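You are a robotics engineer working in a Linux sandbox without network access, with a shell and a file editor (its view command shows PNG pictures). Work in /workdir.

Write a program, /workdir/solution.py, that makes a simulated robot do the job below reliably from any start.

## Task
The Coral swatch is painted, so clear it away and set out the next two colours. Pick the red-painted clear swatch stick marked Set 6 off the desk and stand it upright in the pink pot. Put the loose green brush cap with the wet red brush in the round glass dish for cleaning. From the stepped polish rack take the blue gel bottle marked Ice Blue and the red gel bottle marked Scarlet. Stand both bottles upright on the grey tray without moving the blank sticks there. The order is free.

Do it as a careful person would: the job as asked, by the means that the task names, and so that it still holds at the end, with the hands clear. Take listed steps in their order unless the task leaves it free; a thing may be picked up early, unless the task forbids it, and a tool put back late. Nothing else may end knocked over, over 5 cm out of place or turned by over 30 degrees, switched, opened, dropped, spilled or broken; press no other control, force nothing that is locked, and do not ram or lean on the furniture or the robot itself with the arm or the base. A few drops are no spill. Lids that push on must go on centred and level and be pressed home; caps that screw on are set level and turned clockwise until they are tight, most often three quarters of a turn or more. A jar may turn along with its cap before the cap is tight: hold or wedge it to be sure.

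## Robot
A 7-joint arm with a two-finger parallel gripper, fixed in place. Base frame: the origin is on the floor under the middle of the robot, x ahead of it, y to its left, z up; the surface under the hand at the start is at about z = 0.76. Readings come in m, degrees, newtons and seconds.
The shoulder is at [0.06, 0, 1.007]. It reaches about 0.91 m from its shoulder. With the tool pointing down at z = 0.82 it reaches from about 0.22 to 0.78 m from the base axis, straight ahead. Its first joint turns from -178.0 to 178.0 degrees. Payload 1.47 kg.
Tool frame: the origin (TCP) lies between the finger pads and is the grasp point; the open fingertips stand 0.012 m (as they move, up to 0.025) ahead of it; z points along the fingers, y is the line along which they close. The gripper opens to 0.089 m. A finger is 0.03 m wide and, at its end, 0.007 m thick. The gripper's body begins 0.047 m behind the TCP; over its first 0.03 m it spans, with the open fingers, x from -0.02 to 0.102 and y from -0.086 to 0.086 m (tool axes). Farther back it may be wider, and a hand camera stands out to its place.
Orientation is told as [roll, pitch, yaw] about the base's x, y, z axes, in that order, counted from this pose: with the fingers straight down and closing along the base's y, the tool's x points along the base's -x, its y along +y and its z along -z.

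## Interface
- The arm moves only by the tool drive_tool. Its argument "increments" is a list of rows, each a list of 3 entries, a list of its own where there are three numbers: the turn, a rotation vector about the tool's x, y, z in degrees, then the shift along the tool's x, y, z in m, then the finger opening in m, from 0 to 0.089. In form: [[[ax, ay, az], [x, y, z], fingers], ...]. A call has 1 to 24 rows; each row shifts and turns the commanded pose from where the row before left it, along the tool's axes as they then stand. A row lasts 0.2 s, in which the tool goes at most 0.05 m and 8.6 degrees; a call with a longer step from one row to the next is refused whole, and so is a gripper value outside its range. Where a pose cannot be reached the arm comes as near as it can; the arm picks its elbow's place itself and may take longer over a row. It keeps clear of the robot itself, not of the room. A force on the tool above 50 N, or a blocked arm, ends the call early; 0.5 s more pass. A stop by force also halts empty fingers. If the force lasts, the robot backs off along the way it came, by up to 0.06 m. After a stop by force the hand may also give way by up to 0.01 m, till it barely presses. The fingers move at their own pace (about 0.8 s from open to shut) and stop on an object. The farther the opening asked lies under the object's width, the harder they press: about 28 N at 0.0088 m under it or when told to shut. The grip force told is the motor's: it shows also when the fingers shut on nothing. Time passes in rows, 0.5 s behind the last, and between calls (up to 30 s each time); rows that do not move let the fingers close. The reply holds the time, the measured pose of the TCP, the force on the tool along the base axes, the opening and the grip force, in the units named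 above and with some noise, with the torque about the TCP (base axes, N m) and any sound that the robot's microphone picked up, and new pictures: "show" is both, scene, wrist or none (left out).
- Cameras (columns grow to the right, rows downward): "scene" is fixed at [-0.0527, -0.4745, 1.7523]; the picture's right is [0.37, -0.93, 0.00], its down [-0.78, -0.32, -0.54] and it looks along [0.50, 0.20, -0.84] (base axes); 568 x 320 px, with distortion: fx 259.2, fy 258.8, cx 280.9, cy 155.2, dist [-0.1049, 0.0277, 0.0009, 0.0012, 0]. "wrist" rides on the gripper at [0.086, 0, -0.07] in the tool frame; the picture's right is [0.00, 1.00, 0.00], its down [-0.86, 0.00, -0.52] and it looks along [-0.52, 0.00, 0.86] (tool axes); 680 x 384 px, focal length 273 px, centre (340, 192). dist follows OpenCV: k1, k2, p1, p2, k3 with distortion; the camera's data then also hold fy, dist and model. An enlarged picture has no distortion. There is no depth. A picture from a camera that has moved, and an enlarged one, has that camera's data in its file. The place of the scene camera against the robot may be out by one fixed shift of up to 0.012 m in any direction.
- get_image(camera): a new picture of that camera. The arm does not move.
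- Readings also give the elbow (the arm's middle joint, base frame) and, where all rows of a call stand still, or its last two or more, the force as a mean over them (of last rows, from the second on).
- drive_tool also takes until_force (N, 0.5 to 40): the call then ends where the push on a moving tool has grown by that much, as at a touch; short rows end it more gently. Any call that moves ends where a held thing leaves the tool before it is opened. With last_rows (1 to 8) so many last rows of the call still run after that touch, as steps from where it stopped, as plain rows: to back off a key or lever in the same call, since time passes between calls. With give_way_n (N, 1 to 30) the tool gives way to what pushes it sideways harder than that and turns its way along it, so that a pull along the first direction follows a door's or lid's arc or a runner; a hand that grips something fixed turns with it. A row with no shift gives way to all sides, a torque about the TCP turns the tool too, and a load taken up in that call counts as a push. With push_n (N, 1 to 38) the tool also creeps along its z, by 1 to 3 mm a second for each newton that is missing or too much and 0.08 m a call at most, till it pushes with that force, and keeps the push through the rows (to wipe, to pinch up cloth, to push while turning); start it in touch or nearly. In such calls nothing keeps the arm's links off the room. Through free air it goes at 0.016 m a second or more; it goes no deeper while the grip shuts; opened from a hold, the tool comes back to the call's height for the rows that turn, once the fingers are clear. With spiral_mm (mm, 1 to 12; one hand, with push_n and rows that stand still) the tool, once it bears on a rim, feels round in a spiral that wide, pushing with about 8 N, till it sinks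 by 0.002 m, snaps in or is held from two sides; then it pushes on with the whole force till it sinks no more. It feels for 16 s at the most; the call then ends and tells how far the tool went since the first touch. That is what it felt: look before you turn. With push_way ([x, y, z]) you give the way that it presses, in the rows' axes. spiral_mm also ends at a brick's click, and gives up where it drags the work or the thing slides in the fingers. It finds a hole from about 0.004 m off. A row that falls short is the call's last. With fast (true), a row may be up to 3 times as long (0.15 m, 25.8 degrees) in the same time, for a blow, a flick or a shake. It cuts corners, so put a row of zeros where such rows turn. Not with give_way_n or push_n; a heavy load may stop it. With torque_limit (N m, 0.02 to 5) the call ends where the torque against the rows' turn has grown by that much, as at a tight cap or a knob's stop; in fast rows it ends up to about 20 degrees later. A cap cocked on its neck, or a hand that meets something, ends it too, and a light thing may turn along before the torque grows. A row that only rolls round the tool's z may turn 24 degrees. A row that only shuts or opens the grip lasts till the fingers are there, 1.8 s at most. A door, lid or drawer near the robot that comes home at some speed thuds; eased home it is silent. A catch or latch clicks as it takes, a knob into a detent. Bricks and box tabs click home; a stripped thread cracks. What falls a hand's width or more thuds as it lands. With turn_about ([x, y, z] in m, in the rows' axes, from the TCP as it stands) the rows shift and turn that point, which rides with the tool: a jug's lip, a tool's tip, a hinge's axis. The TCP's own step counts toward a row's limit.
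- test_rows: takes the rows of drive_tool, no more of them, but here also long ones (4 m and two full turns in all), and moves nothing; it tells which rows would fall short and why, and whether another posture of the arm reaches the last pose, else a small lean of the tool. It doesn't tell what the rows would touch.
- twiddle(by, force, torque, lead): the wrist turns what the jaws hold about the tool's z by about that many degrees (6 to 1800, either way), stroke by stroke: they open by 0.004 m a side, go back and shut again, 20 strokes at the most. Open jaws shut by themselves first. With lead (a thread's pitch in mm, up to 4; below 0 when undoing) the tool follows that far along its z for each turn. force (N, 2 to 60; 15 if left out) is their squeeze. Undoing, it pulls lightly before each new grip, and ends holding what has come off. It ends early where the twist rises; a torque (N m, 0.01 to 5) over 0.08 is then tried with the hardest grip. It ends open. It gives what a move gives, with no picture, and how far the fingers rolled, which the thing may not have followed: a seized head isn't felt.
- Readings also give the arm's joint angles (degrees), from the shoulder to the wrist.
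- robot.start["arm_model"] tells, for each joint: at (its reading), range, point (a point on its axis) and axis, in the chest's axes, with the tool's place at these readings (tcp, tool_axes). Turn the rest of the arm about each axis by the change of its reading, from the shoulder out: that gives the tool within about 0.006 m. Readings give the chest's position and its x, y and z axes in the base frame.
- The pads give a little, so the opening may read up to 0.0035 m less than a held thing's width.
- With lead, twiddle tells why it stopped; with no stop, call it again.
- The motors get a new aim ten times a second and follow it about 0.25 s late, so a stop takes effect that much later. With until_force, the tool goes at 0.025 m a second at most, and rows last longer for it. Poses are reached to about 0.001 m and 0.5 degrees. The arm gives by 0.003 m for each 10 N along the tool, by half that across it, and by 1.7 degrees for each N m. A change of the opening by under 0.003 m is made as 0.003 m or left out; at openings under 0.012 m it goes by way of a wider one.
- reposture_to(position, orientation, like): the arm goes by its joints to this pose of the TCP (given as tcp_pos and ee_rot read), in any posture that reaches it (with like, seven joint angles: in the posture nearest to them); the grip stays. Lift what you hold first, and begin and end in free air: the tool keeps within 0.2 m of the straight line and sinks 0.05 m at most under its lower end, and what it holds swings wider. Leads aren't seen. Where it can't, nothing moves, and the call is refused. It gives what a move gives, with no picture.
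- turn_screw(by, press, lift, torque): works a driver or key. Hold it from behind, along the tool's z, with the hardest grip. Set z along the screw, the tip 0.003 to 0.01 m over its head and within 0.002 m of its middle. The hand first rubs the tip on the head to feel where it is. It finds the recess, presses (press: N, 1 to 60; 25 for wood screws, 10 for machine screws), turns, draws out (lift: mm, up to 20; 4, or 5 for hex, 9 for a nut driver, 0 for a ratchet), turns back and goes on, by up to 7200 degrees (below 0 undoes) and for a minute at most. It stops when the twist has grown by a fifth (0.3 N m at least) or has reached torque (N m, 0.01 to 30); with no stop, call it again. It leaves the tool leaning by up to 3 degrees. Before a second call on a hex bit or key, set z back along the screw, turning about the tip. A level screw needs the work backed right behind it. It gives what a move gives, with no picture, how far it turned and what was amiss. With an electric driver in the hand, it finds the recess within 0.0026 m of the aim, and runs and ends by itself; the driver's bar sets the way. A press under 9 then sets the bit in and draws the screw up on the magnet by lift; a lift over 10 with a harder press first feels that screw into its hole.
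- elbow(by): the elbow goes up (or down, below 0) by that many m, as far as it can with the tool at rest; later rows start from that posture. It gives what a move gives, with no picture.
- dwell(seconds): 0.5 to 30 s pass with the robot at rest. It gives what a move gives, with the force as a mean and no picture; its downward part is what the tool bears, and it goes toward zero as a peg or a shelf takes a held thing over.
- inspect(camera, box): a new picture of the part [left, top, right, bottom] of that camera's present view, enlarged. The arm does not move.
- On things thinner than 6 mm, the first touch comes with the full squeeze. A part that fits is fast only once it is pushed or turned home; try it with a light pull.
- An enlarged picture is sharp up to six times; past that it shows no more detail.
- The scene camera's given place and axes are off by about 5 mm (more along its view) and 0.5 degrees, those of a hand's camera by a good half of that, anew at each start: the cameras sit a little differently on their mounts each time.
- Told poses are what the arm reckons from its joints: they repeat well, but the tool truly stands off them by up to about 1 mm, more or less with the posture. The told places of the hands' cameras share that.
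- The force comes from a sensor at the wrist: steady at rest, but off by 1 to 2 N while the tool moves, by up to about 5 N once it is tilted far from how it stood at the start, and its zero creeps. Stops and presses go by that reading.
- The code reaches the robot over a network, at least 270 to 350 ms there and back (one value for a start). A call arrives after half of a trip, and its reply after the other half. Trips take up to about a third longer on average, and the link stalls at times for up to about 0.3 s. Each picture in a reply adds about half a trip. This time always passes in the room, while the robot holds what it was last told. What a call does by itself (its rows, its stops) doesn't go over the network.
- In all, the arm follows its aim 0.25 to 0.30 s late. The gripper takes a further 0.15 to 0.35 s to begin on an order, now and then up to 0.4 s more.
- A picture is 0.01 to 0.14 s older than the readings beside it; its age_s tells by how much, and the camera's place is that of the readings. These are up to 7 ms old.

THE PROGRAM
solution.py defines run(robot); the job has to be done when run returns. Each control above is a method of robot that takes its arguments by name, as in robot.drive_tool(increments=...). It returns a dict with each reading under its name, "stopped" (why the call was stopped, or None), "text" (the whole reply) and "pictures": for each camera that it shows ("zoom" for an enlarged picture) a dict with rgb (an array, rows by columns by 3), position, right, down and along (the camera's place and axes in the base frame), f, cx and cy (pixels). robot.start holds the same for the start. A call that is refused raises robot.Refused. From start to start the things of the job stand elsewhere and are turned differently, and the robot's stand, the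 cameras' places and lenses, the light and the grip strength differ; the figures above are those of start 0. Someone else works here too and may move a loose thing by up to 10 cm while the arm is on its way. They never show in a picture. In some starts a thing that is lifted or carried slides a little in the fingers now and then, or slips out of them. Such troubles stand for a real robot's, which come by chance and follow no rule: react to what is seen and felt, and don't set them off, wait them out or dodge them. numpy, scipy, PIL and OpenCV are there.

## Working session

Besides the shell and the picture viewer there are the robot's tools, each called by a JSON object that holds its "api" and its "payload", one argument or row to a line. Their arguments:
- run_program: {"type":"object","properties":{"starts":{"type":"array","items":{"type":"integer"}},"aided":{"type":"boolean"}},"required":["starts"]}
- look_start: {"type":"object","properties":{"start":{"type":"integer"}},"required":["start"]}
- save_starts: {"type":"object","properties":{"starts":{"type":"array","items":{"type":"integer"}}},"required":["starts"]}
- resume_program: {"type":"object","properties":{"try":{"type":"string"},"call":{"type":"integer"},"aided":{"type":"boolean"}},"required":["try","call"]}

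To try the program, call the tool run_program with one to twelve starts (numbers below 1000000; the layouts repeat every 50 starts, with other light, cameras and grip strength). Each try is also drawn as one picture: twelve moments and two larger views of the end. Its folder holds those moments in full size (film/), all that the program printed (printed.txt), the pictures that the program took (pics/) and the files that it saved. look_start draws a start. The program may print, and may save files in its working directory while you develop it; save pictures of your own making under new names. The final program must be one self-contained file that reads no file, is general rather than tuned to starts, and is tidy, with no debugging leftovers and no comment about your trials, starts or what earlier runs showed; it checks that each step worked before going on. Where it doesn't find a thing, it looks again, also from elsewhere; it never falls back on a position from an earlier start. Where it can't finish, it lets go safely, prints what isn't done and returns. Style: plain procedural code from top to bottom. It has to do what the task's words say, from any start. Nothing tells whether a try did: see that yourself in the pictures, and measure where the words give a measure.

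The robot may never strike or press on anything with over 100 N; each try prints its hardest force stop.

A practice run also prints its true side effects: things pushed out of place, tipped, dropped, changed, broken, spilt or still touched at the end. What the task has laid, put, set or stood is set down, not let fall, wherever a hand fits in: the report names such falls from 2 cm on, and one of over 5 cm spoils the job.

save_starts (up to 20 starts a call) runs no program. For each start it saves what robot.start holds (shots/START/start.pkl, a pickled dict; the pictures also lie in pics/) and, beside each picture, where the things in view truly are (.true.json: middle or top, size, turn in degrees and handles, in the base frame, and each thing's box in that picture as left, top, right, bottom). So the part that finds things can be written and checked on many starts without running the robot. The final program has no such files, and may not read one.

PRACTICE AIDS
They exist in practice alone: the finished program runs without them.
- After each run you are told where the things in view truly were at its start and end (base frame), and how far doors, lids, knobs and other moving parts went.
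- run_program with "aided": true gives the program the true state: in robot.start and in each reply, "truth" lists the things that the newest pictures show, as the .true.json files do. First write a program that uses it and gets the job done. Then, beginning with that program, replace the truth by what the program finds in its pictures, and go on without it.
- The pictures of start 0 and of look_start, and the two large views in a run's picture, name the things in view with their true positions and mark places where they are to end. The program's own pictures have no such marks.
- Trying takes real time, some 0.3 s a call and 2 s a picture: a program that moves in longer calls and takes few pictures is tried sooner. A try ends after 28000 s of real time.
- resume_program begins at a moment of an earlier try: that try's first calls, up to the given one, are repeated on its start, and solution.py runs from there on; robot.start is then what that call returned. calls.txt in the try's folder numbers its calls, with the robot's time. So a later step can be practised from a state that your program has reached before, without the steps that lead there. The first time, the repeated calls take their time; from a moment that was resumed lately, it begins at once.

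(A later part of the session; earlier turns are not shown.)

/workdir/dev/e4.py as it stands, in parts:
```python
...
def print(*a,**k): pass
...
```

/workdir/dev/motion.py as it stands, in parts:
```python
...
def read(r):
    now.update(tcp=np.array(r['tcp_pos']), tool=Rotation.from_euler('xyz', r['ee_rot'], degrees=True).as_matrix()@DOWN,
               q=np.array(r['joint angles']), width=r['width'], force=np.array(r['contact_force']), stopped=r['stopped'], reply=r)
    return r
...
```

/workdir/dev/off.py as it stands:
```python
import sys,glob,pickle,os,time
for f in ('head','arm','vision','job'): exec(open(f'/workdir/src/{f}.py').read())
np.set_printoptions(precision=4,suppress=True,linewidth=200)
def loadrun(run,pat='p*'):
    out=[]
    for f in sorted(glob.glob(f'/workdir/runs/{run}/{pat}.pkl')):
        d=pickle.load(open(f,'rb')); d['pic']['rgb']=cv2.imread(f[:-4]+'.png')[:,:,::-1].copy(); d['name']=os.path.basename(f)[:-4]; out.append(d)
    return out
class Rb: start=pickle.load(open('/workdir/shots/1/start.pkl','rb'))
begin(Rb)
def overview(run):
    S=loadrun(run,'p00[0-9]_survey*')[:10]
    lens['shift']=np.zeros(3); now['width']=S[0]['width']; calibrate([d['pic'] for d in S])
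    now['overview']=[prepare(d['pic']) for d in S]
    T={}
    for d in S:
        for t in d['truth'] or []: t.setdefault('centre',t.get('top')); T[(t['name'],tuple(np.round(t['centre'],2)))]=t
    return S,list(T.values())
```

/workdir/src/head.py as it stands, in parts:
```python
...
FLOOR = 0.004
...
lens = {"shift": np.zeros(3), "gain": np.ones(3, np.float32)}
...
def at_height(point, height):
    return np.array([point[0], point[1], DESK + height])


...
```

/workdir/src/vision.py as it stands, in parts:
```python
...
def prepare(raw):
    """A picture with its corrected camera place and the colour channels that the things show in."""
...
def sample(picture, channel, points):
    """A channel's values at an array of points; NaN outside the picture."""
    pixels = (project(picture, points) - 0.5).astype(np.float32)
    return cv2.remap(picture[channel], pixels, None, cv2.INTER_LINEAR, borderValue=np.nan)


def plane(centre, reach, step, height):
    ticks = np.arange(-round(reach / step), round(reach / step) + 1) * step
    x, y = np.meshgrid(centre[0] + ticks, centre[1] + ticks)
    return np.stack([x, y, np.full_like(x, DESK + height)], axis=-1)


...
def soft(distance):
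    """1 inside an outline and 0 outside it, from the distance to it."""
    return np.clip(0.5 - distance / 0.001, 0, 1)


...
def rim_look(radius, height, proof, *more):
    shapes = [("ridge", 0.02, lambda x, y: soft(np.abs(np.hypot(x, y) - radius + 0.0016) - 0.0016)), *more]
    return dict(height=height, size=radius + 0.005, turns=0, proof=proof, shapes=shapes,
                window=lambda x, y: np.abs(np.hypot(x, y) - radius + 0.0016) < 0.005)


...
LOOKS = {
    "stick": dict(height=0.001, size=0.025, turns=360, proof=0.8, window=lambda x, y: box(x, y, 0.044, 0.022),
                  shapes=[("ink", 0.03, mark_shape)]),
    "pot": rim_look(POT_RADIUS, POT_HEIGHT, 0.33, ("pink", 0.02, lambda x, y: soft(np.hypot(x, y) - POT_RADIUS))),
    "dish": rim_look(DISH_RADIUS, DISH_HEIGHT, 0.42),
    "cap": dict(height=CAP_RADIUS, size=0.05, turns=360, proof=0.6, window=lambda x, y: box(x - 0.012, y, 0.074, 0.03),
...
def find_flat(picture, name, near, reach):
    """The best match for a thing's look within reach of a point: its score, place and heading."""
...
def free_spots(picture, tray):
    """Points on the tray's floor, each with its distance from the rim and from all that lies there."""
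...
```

```bash
cd /workdir && cat > dev/d1.py <<'E'
exec(open('/workdir/dev/off.py').read())
ims=[]
for run in sorted(os.path.basename(r) for r in glob.glob('/workdir/runs/027*')):
  out=[]
  for d in loadrun(run,'p0*_z'):
    if not any(k in d['name'] for k in('p013','stand_in_pot_confirm','stick_in_pot_rec')): continue
    lens.update(d['lens']); p=prepare(d['pic']); t=[t for t in d['truth'] if t['name']=='brush pot']
    pot=at_height(t[0]['centre'],.075); res=[]
    for r in np.arange(.031,.035,.0005):
        LOOKS['x']=rim_look(r,.075,.4,("pink", 0.02, lambda x, y: soft(np.hypot(x, y) - r))); f=find_flat(p,'x',pot,0.01); LOOKS['x']=rim_look(r,.075,.4); res.append((f['score'],r,find_flat(p,'x',pot,0.01)['score']))
    out.append('%.2f r%.4f ridge %.2f r%.4f'%(*max(res)[:2],*max(res,key=lambda x:x[2])[:0:-1]))
  print(run,out)
  for d in loadrun(run,'p0*choose_spot*_z')[:1]:
    lens.update(d['lens']); p=prepare(d['pic']); t=[t for t in d['truth'] if t['name']=='swatch tray'][0]
    tray=find_flat(p,'tray',at_height(t.get('top',t.get('centre')),.004),.01); P,room=free_spots(p,tray)
    g=plane(tray['place'],.085,.0005,FLOOR); im=np.nan_to_num(sample(p,'light',g)); im=cv2.cvtColor(np.clip((im-3.6)*160,0,255).astype(np.uint8),cv2.COLOR_GRAY2BGR)
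    ij=np.round((P-g[0,0])[:,:2]/.0005).astype(int); ok=(ij>=0).all(1)&(ij<len(im)).all(1)
    for m,c in((room==0,(0,0,255)),(room>.016,(255,0,0)),(room>.018,(0,255,0))): im[ij[m&ok,1],ij[m&ok,0]]=c
    ims.append(im)
cv2.imwrite('/workdir/pics/s.png',np.vstack([np.hstack(ims[:4]),np.hstack(ims[4:8])]))
E
python dev/d1.py
```

```text
027_start53 ['0.54 r0.0325 ridge 0.90 r0.0330', '0.67 r0.0335 ridge 0.83 r0.0330', '0.45 r0.0320 ridge 0.89 r0.0330']
027_start54 ['0.82 r0.0330 ridge 0.82 r0.0330', '0.67 r0.0335 ridge 0.86 r0.0335', '0.72 r0.0335 ridge 0.84 r0.0330']
027_start56 ['0.53 r0.0325 ridge 0.86 r0.0330', '0.57 r0.0325 ridge 0.90 r0.0330', '0.56 r0.0325 ridge 0.86 r0.0330']
027_start57 ['0.79 r0.0330 ridge 0.80 r0.0330', '0.65 r0.0330 ridge 0.83 r0.0330', '0.72 r0.0335 ridge 0.81 r0.0330']
027_start58 ['0.72 r0.0330 ridge 0.82 r0.0330', '0.67 r0.0335 ridge 0.83 r0.0330', '0.71 r0.0330 ridge 0.82 r0.0330']
027_start59 ['0.83 r0.0330 ridge 0.88 r0.0330', '0.71 r0.0335 ridge 0.91 r0.0330', '0.69 r0.0330 ridge 0.84 r0.0330']
027_start60 ['0.83 r0.0330 ridge 0.83 r0.0330', '0.67 r0.0325 ridge 0.91 r0.0330', '0.68 r0.0330 ridge 0.86 r0.0330']
027_start62 ['0.46 r0.0320 ridge 0.88 r0.0330', '0.52 r0.0325 ridge 0.89 r0.0330', '0.45 r0.0320 ridge 0.88 r0.0330']
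```

View /workdir/pics/s.png

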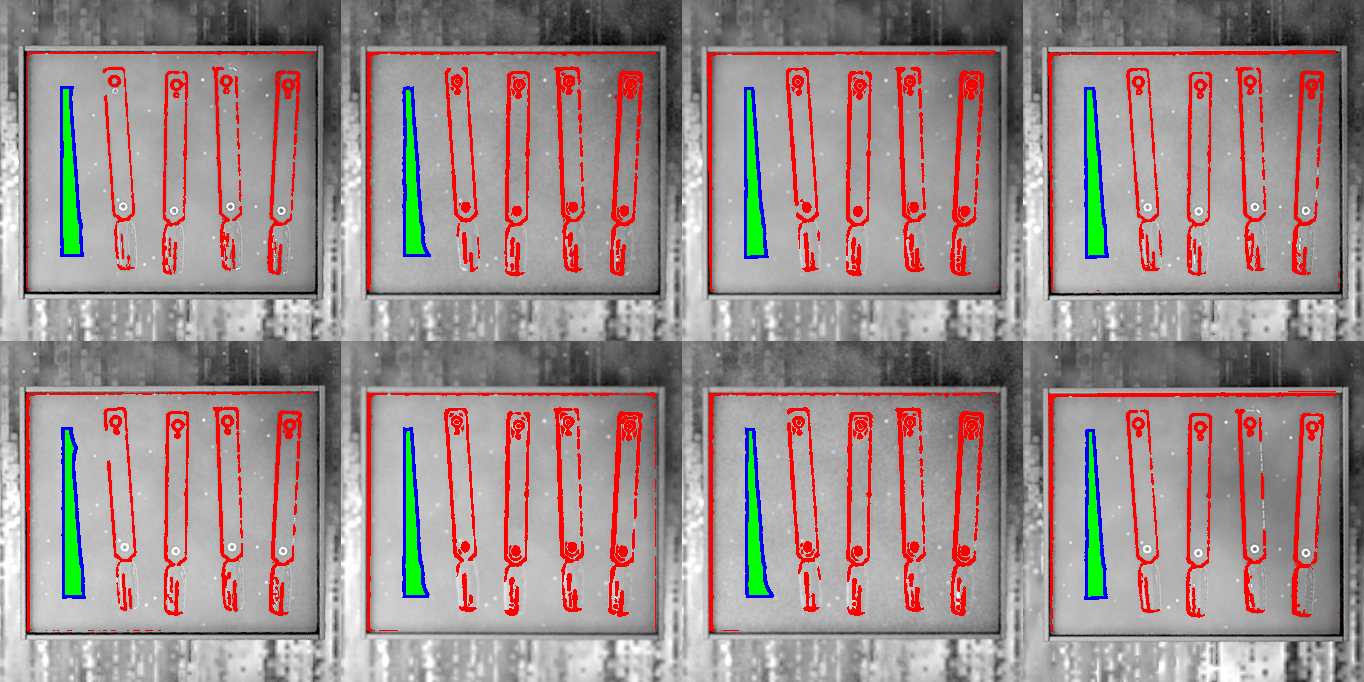

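```bash
cd /workdir && wc -l src/*.py && cat dev/build.sh && cat src/head.py
```

```text
  220 src/arm.py
   90 src/head.py
  431 src/job.py
  270 src/vision.py
 1011 total
#!/bin/sh
cd /workdir
cat src/head.py src/arm.py src/vision.py src/job.py > solution.py
[ "$1" = final ] || cat dev/spy.py >> solution.py
python -m pyflakes solution.py 2>/dev/null; python -c "import ast;ast.parse(open('solution.py').read())"; wc -l solution.py
"""Clear away the painted swatch and its brush cap, and set out two gel bottles on the tray."""
import contextlib
import itertools

import cv2
import numpy as np
from scipy import ndimage
from scipy.spatial.transform import Rotation

# Lengths are in metres and angles in degrees; heights of things are counted from the desk.
UP = np.array([0.0, 0.0, 1.0])
DESK = 0.76

# The hand, in the tool frame.
DOWN = np.diag([-1.0, 1.0, -1.0])
OPEN = 0.089
TIP = 0.0255
CORNER = np.array([-0.0155, 0.0, TIP])
CAMERA = np.array([0.086, 0.0, -0.07])
SIGHT = np.array([-0.517, 0.0, 0.856])
MAST_BEARING, ELBOW_ROOM = 118, 0.157
TRAVEL = 0.22
GENTLY = dict(step=0.008, spin=2.0)

# The things of the job.
POT_RADIUS, POT_HEIGHT = 0.0325, 0.075
DISH_RADIUS, DISH_HEIGHT = 0.031, 0.031
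FLOOR = 0.004
TRAY_SIZE = np.array([0.150, 0.125])
CAP_RADIUS = 0.008
BOTTLES = ("blue", "red")
BOTTLE_HEIGHT, DISC_RADIUS = 0.064, 0.0065
STICK_WIDTH, MARK_TO_FOOT = 0.01, 0.0303
MARK = ("    .++                   .+  ",
        "   +##+.       +.        .#+  ",
        "  .#+.    ..   ++.      .##.  ",
        "  .#+    +##..+##+      +#+   ",
        "   .#+  .#+++.+#.      .###+. ",
        "    .#+ ##+++ ++       +#.+#+ ",
        " .. .#+.#+..  ++       #+ +#. ",
        " +++##. ++++..##+.     ####+  ",
        "  .++.  .++.  .+.      .++.   ",
        "                              ")

arm = {}
now = {}
lens = {"shift": np.zeros(3), "gain": np.ones(3, np.float32)}
seen = {}


class Setback(Exception):
    """A step did not work out and has to be begun again."""


class Missing(Setback):
    """A thing was not found although the whole desk was searched anew."""


# ---------------------------------------------------------------- geometry

def turn(vector):
    return cv2.Rodrigues(np.asarray(vector, float))[0]


def turn_vector(matrix):
    return Rotation.from_matrix(matrix).as_rotvec()


def way(heading):
    angle = np.radians(heading)
    return np.stack([np.cos(angle), np.sin(angle), np.zeros_like(angle)], axis=-1)


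def wrapped(angle):
    return (angle + 180) % 360 - 180


def at_height(point, height):
    return np.array([point[0], point[1], DESK + height])


def apart(a, b):
    return np.linalg.norm((a - b)[..., :2], axis=-1)


def attitude(heading, lean):
    """Tool axes with the camera on the heading's side and the fingers leaning toward it."""
    return turn(UP * np.radians(heading)) @ turn([0, -np.radians(lean), 0]) @ np.diag([1.0, -1.0, -1.0])
```

```bash
cd /workdir && cat src/arm.py
```

```text
# ---------------------------------------------------------------- the arm's reach

def outward(point):
    x, y, _ = point - arm["points"][0]
    return float(np.degrees(np.arctan2(y, x)))


def distance_out(point):
    return float(apart(point, arm["points"][0]))


def around_base(bearing, distance, height):
    return at_height(arm["points"][0] + way(bearing) * distance, height)


def forward(joints):
    """The tool's pose, and a point and the axis of each joint."""
    rotation, shift, points, axes = np.eye(3), np.zeros(3), [], []
    for point, axis, angle in zip(arm["points"], arm["axes"], np.radians(joints - arm["at"])):
        points.append(rotation @ point + shift)
        axes.append(rotation @ axis)
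        rotation = rotation @ turn(axis * angle)
        shift = points[-1] - rotation @ point
    return rotation @ arm["tcp"] + shift, rotation @ arm["tool"], np.array(points), np.array(axes)


def inverse(position, rotation, joints):
    """The joints that reach a pose, searched from the given ones; None if there are none."""
    joints = np.array(joints, float)
    for _ in range(40):
        tcp, tool, points, axes = forward(joints)
        miss = np.r_[position - tcp, 0.3 * turn_vector(rotation @ tool.T)]
        if np.linalg.norm(miss) < 5e-4:
            return joints
        jacobian = np.vstack([np.cross(axes, tcp - points).T, 0.3 * axes.T])
        step = jacobian.T @ np.linalg.solve(jacobian @ jacobian.T + 1e-4 * np.eye(6), miss)
        joints += np.degrees(step * min(1, 0.4 / np.abs(step).max()))
        joints = np.clip(joints, arm["limits"][:, 0] + 2, arm["limits"][:, 1] - 2)
    return None


def distance_to_link(points, start, end):
    share = np.clip((points - start) @ (end - start) / np.sum((end - start) ** 2), 0, 1)
    return np.linalg.norm(points - start - share[:, None] * (end - start), axis=1).min()


def strain(joints):
    """How awkward a posture is; infinite near a joint's limit, the robot itself or the desk."""
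    tcp, tool, points, _ = forward(joints)
    hand = np.vstack([points[5], tcp + [[0, 0, -0.26], [0, 0, -0.18], [0, 0, -0.1], [0.06, 0, -0.07], [0, 0, 0]] @ tool.T])
    gap = min(distance_to_link(hand, points[0] - UP * 0.27, points[0]), distance_to_link(hand, points[0], points[2]))
    margin = np.minimum(joints - arm["limits"][:, 0], arm["limits"][:, 1] - joints).min()
    toward_mast = (points[2] - points[0]) @ way(MAST_BEARING)
    if gap < 0.15 or margin < 6 or points[3][2] < DESK + 0.2 or toward_mast > ELBOW_ROOM:
        return np.inf
    straight_wrist = max(0, 25 - abs(joints[5])) * abs(np.sin(np.radians(joints[4])))
    return (0.3 * abs(joints[2]) + 0.1 * abs(joints[4]) + straight_wrist + 3 * max(0, 25 - margin)
            + 1000 * max(0, 0.22 - gap) + 600 * max(0, DESK + 0.2 - points[5][2]))


def easiest_posture(position, rotation):
    """The least strain with which a pose is reached from above, and the joints at the travel height over it."""
    best = (np.inf, None)
    for swivel, (fifth, last) in itertools.product((0, -20, 20, -45, 45, -70, 70),
                                                   ((0, 0), (0, 140), (0, -140), (60, -120), (-60, 120))):
        low = inverse(position, rotation, [outward(position) + swivel, 15, -swivel, 120, fifth, 50, last])
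        high = None if low is None else inverse(lifted(position), rotation, low)
        if high is not None and high[5] > 5 and abs(high[4]) < 110:
            best = min(best, (max(strain(low), strain(high)), high), key=lambda option: option[0])
        if best[0] < 5:
            break
    return best


def lifted(position):
    return at_height(position, max(position[2] - DESK, TRAVEL))


def hand_points(position, rotation, opening):
    """Points on the outside of the fingers, the gripper's body and the wrist."""
    points = []
    for z in np.linspace(TIP, -0.065, 8):
        half = opening / 2 + np.interp(z, (-0.06, -0.045, -0.022, -0.012), (0.05, 0.026, 0.014, 0.009))
        points += [(x, y, z) for x in (-0.016, 0, 0.016) for y in np.linspace(-half, half, 7)]
    points += itertools.product((0.04, 0.07, 0.102), np.linspace(-0.05, 0.05, 5), (-0.047, -0.077))
    points += [way(angle) * 0.047 + UP * z for angle in range(0, 360, 30) for z in np.arange(-0.27, -0.07, 0.02)]
    return position + np.array(points) @ rotation.T


def clearance(points, clutter):
    """How far some points stay from the pot, the dish and the clutter, given as rows of x, y and top."""
    gaps = [0.05]
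    for name, radius, height in (("pot", POT_RADIUS, POT_HEIGHT + 0.03), ("dish", DISH_RADIUS, DISH_HEIGHT + 0.012)):
        if name in seen:
            gaps.append(np.maximum(apart(points, seen[name]["place"]) - radius, points[:, 2] - DESK - height).min())
    close = clutter[apart(clutter, points.mean(axis=0)) < 0.25]
    if len(close):
        gaps.append(np.maximum(apart(points[:, None], close), points[:, None, 2] - close[:, 2]).min())
    return min(gaps)


# ---------------------------------------------------------------- moving

def note(reply):
    """Keep a reply's readings."""
    now.update(tcp=np.array(reply["tcp_pos"]), joints=np.array(reply["joint angles"]), width=reply["width"],
               tool=Rotation.from_euler("xyz", reply["ee_rot"], degrees=True).as_matrix() @ DOWN,
               squeeze=reply["finger_force"], stopped=reply["stopped"])


def stay_here():
    """Count further moves from where the tool really is."""
    now.update(position=now["tcp"], rotation=now["tool"])


def begin(robot):
    model, chest = robot.start["arm_model"], np.array(robot.start["chest position"])
    arm.update(at=np.array(model["at"]), limits=np.array(model["range"]), points=model["point"] + chest,
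               axes=model["axis"] / np.linalg.norm(model["axis"], axis=1)[:, None],
               tcp=model["tcp"] + chest, tool=np.array(model["tool_axes"]).T)
    now.update(robot=robot, opening=OPEN, origin=None, lost=False)
    note(robot.start)
    stay_here()


def follow(poses, step=0.04, spin=7.0, touch=None):
    """Move through poses in rows of at most step and spin. With touch, a force, tell whether something was met."""
    rows, ends = [], []
    position, rotation = now["position"], now["rotation"]
    for goal, goal_rotation in poses:
        vector = turn_vector(rotation.T @ goal_rotation)
        count = int(np.ceil(max(0.5, np.linalg.norm(goal - position) / step, np.degrees(np.linalg.norm(vector)) / spin)))
        shift = (goal - position) / count
        for _ in range(count):
            rows.append([np.degrees(vector / count).tolist(), (rotation.T @ shift).tolist(), now["opening"]])
            position, rotation = position + shift, rotation @ turn(vector / count)
            ends.append((position, rotation))
    options = {"until_force": touch} if touch else {}
    for first in range(0, len(rows), 24):
        note(now["robot"].drive_tool(increments=rows[first:first + 24], **options))
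        now["position"], now["rotation"] = ends[min(first + 24, len(rows)) - 1]
        short = (np.linalg.norm(now["tcp"] - now["position"]) > 0.006
                 or np.linalg.norm(turn_vector(now["tool"].T @ now["rotation"])) > 0.05)
        if now["stopped"] or short:
            stay_here()
            now["lost"] = "left the tool" in (now["stopped"] or "")
            if touch and now["stopped"] and not now["lost"]:
                return True
            raise Setback(now["stopped"] or "the arm fell short")
    return False


def glide(position, rotation=None, **options):
    return follow([(position, now["rotation"] if rotation is None else rotation)], **options)


def grip(opening):
    now["opening"] = opening
    for rows in (1, 2):
        note(now["robot"].drive_tool(increments=[[[0, 0, 0], [0, 0, 0], opening]] * rows))


def rise():
    if now["position"][2] < DESK + TRAVEL - 0.005:
        glide(lifted(now["position"]))


def reposture(position, rotation, joints):
    angles = Rotation.from_matrix(rotation @ DOWN).as_euler("xyz", degrees=True)
    try:
        note(now["robot"].reposture_to(position=position.tolist(), orientation=angles.tolist(), like=joints.tolist()))
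    except now["robot"].Refused:
        return False
    if now["stopped"]:
        stay_here()
        raise Setback(now["stopped"])
    note(now["robot"].drive_tool(increments=[[[0, 0, 0], [0, 0, 0], now["opening"]]]))
    stay_here()
    return True


def swing_over(position, rotation, opening):
    """Take the empty hand to the travel height over a pose, if need be by way of a plain posture."""
    joints = easiest_posture(position, rotation)[1]
    if joints is None:
        raise Setback("a place is out of reach")
    rise()
    if not reposture(lifted(position), rotation, joints):
        bearing = (outward(position) + outward(now["position"])) / 2
        plain = around_base(bearing, 0.42, 0.3), attitude(bearing, 0)
        if not (reposture(*plain, easiest_posture(*plain)[1]) and reposture(lifted(position), rotation, joints)):
            raise Setback("the arm found no way")
    if opening != now["opening"]:
        grip(opening)


def heading_and_lean(rotation):
    heading = np.degrees(np.arctan2(rotation[0, 1], -rotation[1, 1]))
    return heading, np.degrees(np.arctan2(rotation[:, 2] @ way(heading), -rotation[2, 2]))


def carry(position, rotation, height, span, upright, **pace):
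    """Take what is held round the base to a point above a pose, at a height and within a span of distances.

    With upright, the fingers point down while the hand turns, which keeps the elbow in place."""
    (heading, lean), (last_heading, last_lean) = heading_and_lean(now["rotation"]), heading_and_lean(rotation)
    start = now["position"]
    first = np.array([outward(start), np.clip(distance_out(start), *span), heading - outward(start), lean])
    last = np.array([outward(position), np.clip(distance_out(position), *span), last_heading - outward(position), last_lean])
    if upright:
        first[3] = last[3] = 0
    follow([(at_height(start, max(height, start[2] - DESK)), now["rotation"]),
            (around_base(*first[:2], height), attitude(heading, first[3]))], **pace)
    first[2] = wrapped(first[2] + now["joints"][6]) - now["joints"][6]
    last[2] = wrapped(last[2])
    stops = [(around_base(bearing, distance, height), attitude(bearing + twist, lean))
             for bearing, distance, twist, lean in np.linspace(first, last, 5)[1:]]
    follow(stops + [(at_height(position, height), rotation)], **pace)
```

```bash
cd /workdir && cat src/vision.py
```

```text
# ---------------------------------------------------------------- pictures

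def prepare(raw):
    """A picture with its corrected camera place and the colour channels that the things show in."""
    picture = {key: np.array(raw[key], float) for key in ("right", "down", "along", "f", "cx", "cy")}
    picture["position"] = raw["position"] + lens["shift"] @ [picture[key] for key in ("right", "down", "along")]
    picture["colours"] = raw["rgb"].astype(np.float32) * lens["gain"]
    red, green, blue = cv2.split(picture["colours"])
    level = (red + green + blue) / 3 + 20
    tint = cv2.GaussianBlur(np.minimum(red + blue - 2 * green, 2 * (blue - green)) / level, (0, 0), 1.5)
    picture["light"] = np.log(level)
    picture["ink"] = np.clip(np.minimum(red - green, 4 * (blue - green)) / level, 0, 0.6)
    picture["pink"] = np.clip(np.minimum(red + blue - 2 * green, 2 * (red - blue)) / level, 0, 0.15)
    picture["violet"] = np.clip(np.minimum(tint, 0.22 - tint), 0.01, 0.05)
    picture["green"] = np.clip((green - np.maximum(red, blue)) / level, 0, 0.1)
    picture["red"] = np.clip((red - np.maximum(green, blue) - 2 * np.abs(green - blue)) / level - 0.3, 0, 1)
    picture["blue"] = np.clip(np.minimum(green - red, 2 * (blue - green)) / level - 0.08, 0, 0.3) * 4
    picture["warmth"] = red - blue
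    return picture


def project(picture, points):
    offset = points - picture["position"]
    scale = picture["f"] / np.maximum(offset @ picture["along"], 1e-3)
    return np.stack([picture["cx"] + scale * (offset @ picture["right"]),
                     picture["cy"] + scale * (offset @ picture["down"])], axis=-1)


def sight_line(picture, column, row, heights):
    """The points at the given heights that a pixel may show."""
    ray = (picture["along"] * picture["f"] + picture["right"] * (column - picture["cx"])
           + picture["down"] * (row - picture["cy"]))
    return picture["position"] + np.multiply.outer((DESK + heights - picture["position"][2]) / ray[2], ray)


def sample(picture, channel, points):
    """A channel's values at an array of points; NaN outside the picture."""
    pixels = (project(picture, points) - 0.5).astype(np.float32)
    return cv2.remap(picture[channel], pixels, None, cv2.INTER_LINEAR, borderValue=np.nan)


def plane(centre, reach, step, height):
    ticks = np.arange(-round(reach / step), round(reach / step) + 1) * step
    x, y = np.meshgrid(centre[0] + ticks, centre[1] + ticks)
    return np.stack([x, y, np.full_like(x, DESK + height)], axis=-1)


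def top_view(picture, channel, grid):
    """A channel as seen from straight above; "ridge" is what is lighter than its close surroundings."""
    step = grid[0, 1, 0] - grid[0, 0, 0]
    corners = itertools.product((-step / 4, step / 4), (-step / 4, step / 4), (0,))
    view = np.mean([sample(picture, "light" if channel == "ridge" else channel, grid + c) for c in corners], axis=0)
    if channel == "ridge":
        view = np.clip(view - cv2.GaussianBlur(view, (0, 0), 0.002 / step), -0.15, 0.15)
    return np.nan_to_num(view)


def climb(score, guess, steps, rounds=4):
    """The best parameters near a guess, searched on ever finer grids."""
    moves = np.array(list(itertools.product((0, -1, 1, -2, 2), repeat=len(steps)))) * steps
    for _ in range(rounds):
        scores = score(guess + moves)
        guess, moves = guess + moves[np.argmax(scores)], moves * 0.4
    return float(scores.max()), guess


def likeness(values, shape, faint):
    """Correlation of rows of values with a shape; contrast under `faint` counts less."""
    shape = (shape - shape.mean()) / shape.std()
    return values @ shape / len(shape) / np.sqrt(values.var(axis=-1) + faint ** 2)


def calibrate(raws):
    """Take the colour cast from the grey desk, and the camera's place on its mount from the open fingers."""
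    colours = np.concatenate([raw["rgb"].reshape(-1, 3) for raw in raws]).astype(np.float32)
    greys = colours[(np.ptp(colours, axis=1) < 0.25 * colours.max(axis=1)) & (colours.max(axis=1) < 230)]
    lens["gain"] = greys.mean() / greys.mean(axis=0)

    picture = prepare(raws[0])
    picture["light"] = np.max([prepare(raw)["light"] for raw in raws], axis=0)
    right = np.array([0.0, 1.0, 0.0])
    axes = np.array([right, np.cross(SIGHT, right), SIGHT])
    picture.update(position=CAMERA, right=axes[0], down=axes[1], along=axes[2])
    edges = (((15.5, 7.4, 9), (15.5, 7.4, -5), (0, 1, 0)), ((15.5, 3, 10.2), (15.5, 6.5, 10.2), (0, 0, 1)),
             ((12, 0, 10.4), (-12, 0, 10.4), (0, -0.7, 0.7)), ((-14, 0, 6), (-14, 0, -12), (0, -1, 0)))
    outline = np.concatenate([np.linspace(a, b, 10) for a, b, _ in edges]) / 1000 + right * now["width"] / 2
    normals = np.repeat([normal for _, _, normal in edges], 10, axis=0) / 1000
    outline, normals = np.r_[outline, outline * [1, -1, 1]], np.r_[normals, normals * [1, -1, 1]]

    def score(shifts):
        points = outline - shifts[:, None]
        steps = [sample(picture, "light", points + normals * d) - sample(picture, "light", points - normals * d)
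                 for d in (0.4, 1.2)]
        return np.nan_to_num(np.clip(steps, -1, 1)).mean(axis=(0, 2))

    shifts = np.array(list(itertools.product(np.linspace(-0.012, 0.012, 25), repeat=3)))
    fit, shift = climb(score, shifts[np.argmax(score(shifts))], [0.0005] * 3)
    if fit > 0.4:
        lens["shift"] = axes @ shift


# ---------------------------------------------------------------- finding the things

def mark_shape(x, y):
    cells = np.array([[" .+#".index(cell) for cell in line] for line in MARK], float)
    return ndimage.map_coordinates(cells, [4.5 - y * 1000, 14.5 + x * 1000], order=1, mode="grid-constant")


def soft(distance):
    """1 inside an outline and 0 outside it, from the distance to it."""
    return np.clip(0.5 - distance / 0.001, 0, 1)


def box(x, y, length, width):
    return soft(np.maximum(np.abs(x) - length / 2, np.abs(y) - width / 2))


def rim_look(radius, height, proof, *more):
    shapes = [("ridge", 0.02, lambda x, y: soft(np.abs(np.hypot(x, y) - radius + 0.0016) - 0.0016)), *more]
    return dict(height=height, size=radius + 0.005, turns=0, proof=proof, shapes=shapes,
                window=lambda x, y: np.abs(np.hypot(x, y) - radius + 0.0016) < 0.005)


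def disc_look(colour):
    return dict(height=0.085, size=0.01, turns=0, proof=0.5, window=lambda x, y: np.abs(np.hypot(x, y) - 0.0065) < 0.003,
                shapes=[(colour, 0.15, lambda x, y: soft(np.hypot(x, y) - DISC_RADIUS))])


# How each thing looks from above, with x along its heading: the height, size and window of that view, the headings
# that differ, the score that is proof, and its shape in each channel with the contrast that counts as faint.
LOOKS = {
    "stick": dict(height=0.001, size=0.025, turns=360, proof=0.8, window=lambda x, y: box(x, y, 0.044, 0.022),
                  shapes=[("ink", 0.03, mark_shape)]),
    "pot": rim_look(POT_RADIUS, POT_HEIGHT, 0.33, ("pink", 0.02, lambda x, y: soft(np.hypot(x, y) - POT_RADIUS))),
    "dish": rim_look(DISH_RADIUS, DISH_HEIGHT, 0.42),
    "cap": dict(height=CAP_RADIUS, size=0.05, turns=360, proof=0.6, window=lambda x, y: box(x - 0.012, y, 0.074, 0.03),
                shapes=[("green", 0.01, lambda x, y: box(x, y, 0.035, 0.016)),
                        ("red", 0.03, lambda x, y: box(x - 0.0305, y, 0.026, 0.005))]),
    "tray": dict(height=FLOOR, size=0.11, turns=180, proof=0.62, window=lambda x, y: box(x, y, *(TRAY_SIZE + 0.03)),
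                 shapes=[("violet", 0.005, lambda x, y: box(x, y, *TRAY_SIZE))]),
    "blue": disc_look("blue"),
    "red": disc_look("red"),
}


def peaks(response, count):
    """The indices of a map's highest local maxima."""
    rows, columns = np.nonzero(response == cv2.dilate(response, np.ones((9, 9))))
    best = np.argsort(-response[rows, columns])[:count]
    return list(zip(rows[best], columns[best]))


def find_flat(picture, name, near, reach):
    """The best match for a thing's look within reach of a point: its score, place and heading."""
    look = LOOKS[name]
    step = max(look["size"] / 60, 0.0008, 1.1 * (picture["position"][2] - DESK) / picture["f"])
    grid = plane(near, reach + look["size"] + 0.01, step, near[2] - DESK)
    views = [top_view(picture, channel, grid) for channel, _, _ in look["shapes"]]
    allowed = apart(grid, near) <= reach
    local = plane((0, 0), look["size"], step, 0)
    around = (len(local),) * 2
    spreads = [np.sqrt(cv2.blur(view ** 2, around) - cv2.blur(view, around) ** 2 + faint ** 2)
               for view, (_, faint, _) in zip(views, look["shapes"])]

    guesses = []
    for side, heading in itertools.product((1, -1) if name == "stick" else (1,), range(0, look["turns"] or 1, 10)):
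        x, y = local @ way(heading), side * local @ way(heading + 90)
        window = look["window"](x, y) > 0.5
        kernels = [(shape(x, y) - shape(x, y)[window].mean()) * window for _, _, shape in look["shapes"]]
        response = np.min([cv2.filter2D(view, -1, kernel / np.linalg.norm(kernel)) / spread
                           for view, kernel, spread in zip(views, kernels, spreads)], axis=0)
        response = np.where(allowed, response, np.float32(-np.inf))
        best = [np.unravel_index(response.argmax(), response.shape)] if look["turns"] else peaks(response, 5)
        guesses += [(response[index], side, [*grid[index][:2], heading]) for index in best]

    x, y = local[look["window"](local[..., 0], local[..., 1]) > 0.5][:, :2].T

    def score(poses, side):
        cos, sin, _ = way(poses[:, 2:]).transpose(2, 0, 1)
        columns = ((poses[:, :1] + cos * x - sin * y * side - grid[0, 0, 0]) / step).astype(np.float32)
        rows = ((poses[:, 1:2] + sin * x + cos * y * side - grid[0, 0, 1]) / step).astype(np.float32)
        return np.min([likeness(cv2.remap(view, columns, rows, cv2.INTER_LINEAR), shape(x, y), faint)
                       for view, (_, faint, shape) in zip(views, look["shapes"])], axis=0)

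    steps = [step / 2, step / 2, 2.5 if look["turns"] else 0]
    fits = [climb(lambda poses: score(poses, side), np.array(pose), steps, 3)
            for _, side, pose in sorted(guesses, reverse=True)[:5]]
    fit, pose = max(fits, key=lambda found: found[0])
    return dict(score=fit, place=np.array([*pose[:2], near[2]]), heading=pose[2])


def fit_disc(picture, colour, guess):
    """The middle of the colour disc on a bottle's cap in space; its size in the picture gives its distance."""
    radii = np.repeat(np.linspace(-0.0009, 0.0009, 7), 48) + DISC_RADIUS
    circles = way(np.tile(np.arange(0, 360, 7.5), 7)) * radii[:, None]
    edge = np.tanh((radii - DISC_RADIUS) / 0.0003) * (1 if colour == "blue" else -1)
    axes = np.array([picture["right"], picture["down"], guess - picture["position"]])

    def score(moves):
        values = np.nan_to_num(sample(picture, "warmth", (guess + moves @ axes)[:, None] + circles))
        return likeness(values, edge, 5)

    fit, move = climb(score, np.zeros(3), [0.0003, 0.0003, 0.06], 6)
    return fit, guess + move @ axes


def free_spots(picture, tray):
    """Points on the tray's floor, each with its distance from the rim and from all that lies there."""
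    step = 0.0005
    grid = plane(tray["place"], LOOKS["tray"]["size"], step, FLOOR)
    light = np.clip(top_view(picture, "light", grid) * 45, 0, 255).astype(np.uint8)
    detail = cv2.GaussianBlur(light.astype(np.float32), (0, 0), 1) - cv2.medianBlur(light, 13)
    _, labels, stats, _ = cv2.connectedComponentsWithStats((np.abs(detail) > 3).astype(np.uint8))
    lines = (labels > 0) & (stats[:, 2:4].max(axis=1) * step > 0.005)[labels]
    offset = grid - tray["place"]
    floor = box(offset @ way(tray["heading"]), offset @ way(tray["heading"] + 90), *(TRAY_SIZE - 0.006)) > 0.5
    return grid[floor], ndimage.distance_transform_edt(floor & ~lines)[floor] * step


def find_stick_in_pot(picture, pot):
    """The best match for the marking of a stick that stands on the pot's floor and leans on its rim."""
    x, y = (axis.ravel() for axis in np.meshgrid(np.arange(-0.017, 0.0171, 0.0008), np.arange(-0.0044, 0.0045, 0.0008)))

    def frames(poses):
        heading, lean, aside = poses[:, :1], np.radians(poses[:, 1:2]), poses[:, 2:]
        ahead, across = way(heading[:, 0]), way(heading[:, 0] + 90)
        up = ahead * np.sin(lean) + UP * np.cos(lean)
        on_rim = pot + across * aside + ahead * np.sqrt(0.0285 ** 2 - (np.minimum(np.abs(aside), 0.02) + 0.005) ** 2)
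        return on_rim - up * (POT_HEIGHT - FLOOR) / np.cos(lean), up, across

    def score(poses, side):
        foot, up, across = (vector[:, None] for vector in frames(poses))
        points = foot + up * (MARK_TO_FOOT - x[:, None]) + across * side * y[:, None]
        return likeness(np.nan_to_num(sample(picture, "ink", points)), mark_shape(x, y), 0.03)

    poses = np.array(list(itertools.product(range(0, 360, 4), range(2, 40, 2), np.linspace(-0.016, 0.016, 9))), float)
    fit, pose = max((climb(lambda moved: score(moved, side), guess, [1.5, 0.7, 0.001])
                     for side in (1, -1) for guess in poses[np.argsort(-score(poses, side))[:4]]), key=lambda f: f[0])
    foot, up, _ = frames(pose[None])
    return dict(score=fit, heading=pose[0], lean=pose[1], foot=foot[0], up=up[0])


def silhouettes(picture):
    """1 where a picture shows something coloured or light on the dark desk, 0 on the desk and NaN near the fingers."""
    colours = cv2.GaussianBlur(picture["colours"], (0, 0), 0.8)
    peak = colours.max(axis=2)
    desk = cv2.medianBlur(np.clip(peak, 0, 255).astype(np.uint8), 51).astype(np.float32)
    broad = cv2.morphologyEx(peak, cv2.MORPH_OPEN, np.ones((4, 4)))
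    mask = ((np.ptp(colours, axis=2) > 0.14 * (peak + 25)) | (broad > 1.35 * desk + 12)).astype(np.float32)
    for operation, size in ((cv2.MORPH_OPEN, 2), (cv2.MORPH_CLOSE, 7), (cv2.MORPH_DILATE, 3)):
        mask = cv2.morphologyEx(mask, operation, np.ones((size, size)))
    rows, columns = np.indices(mask.shape)
    mask[(rows > 235) & (np.abs(columns - picture["cx"]) > 80)] = np.nan
    return mask


def find_clutter(pictures):
    """Rows of x, y and top for what stands or lies on the desk: the space that every picture shows as filled."""
    masks = [dict(picture, solid=silhouettes(picture)) for picture in pictures]
    grid = plane(around_base(0, 0.45, 0), 0.75, 0.004, 0)
    tops = np.zeros(grid.shape[:2])
    for height, top in ((0.004, 0.015), (0.02, 0.03), (0.033, 0.045), (0.06, 0.075)):
        views = np.array([sample(mask, "solid", grid + UP * height) for mask in masks])
        tops[((views > 0.5).sum(axis=0) >= 3) & ~(views <= 0.5).any(axis=0)] = top
    tops = ndimage.maximum_filter(tops, 3)
    labels, _ = ndimage.label(tops > 0)
    beyond_desk = np.isin(labels, labels[grid[..., 0] < 0.15])
    return (grid + UP * tops[..., None])[(tops > 0) & ~beyond_desk]
```

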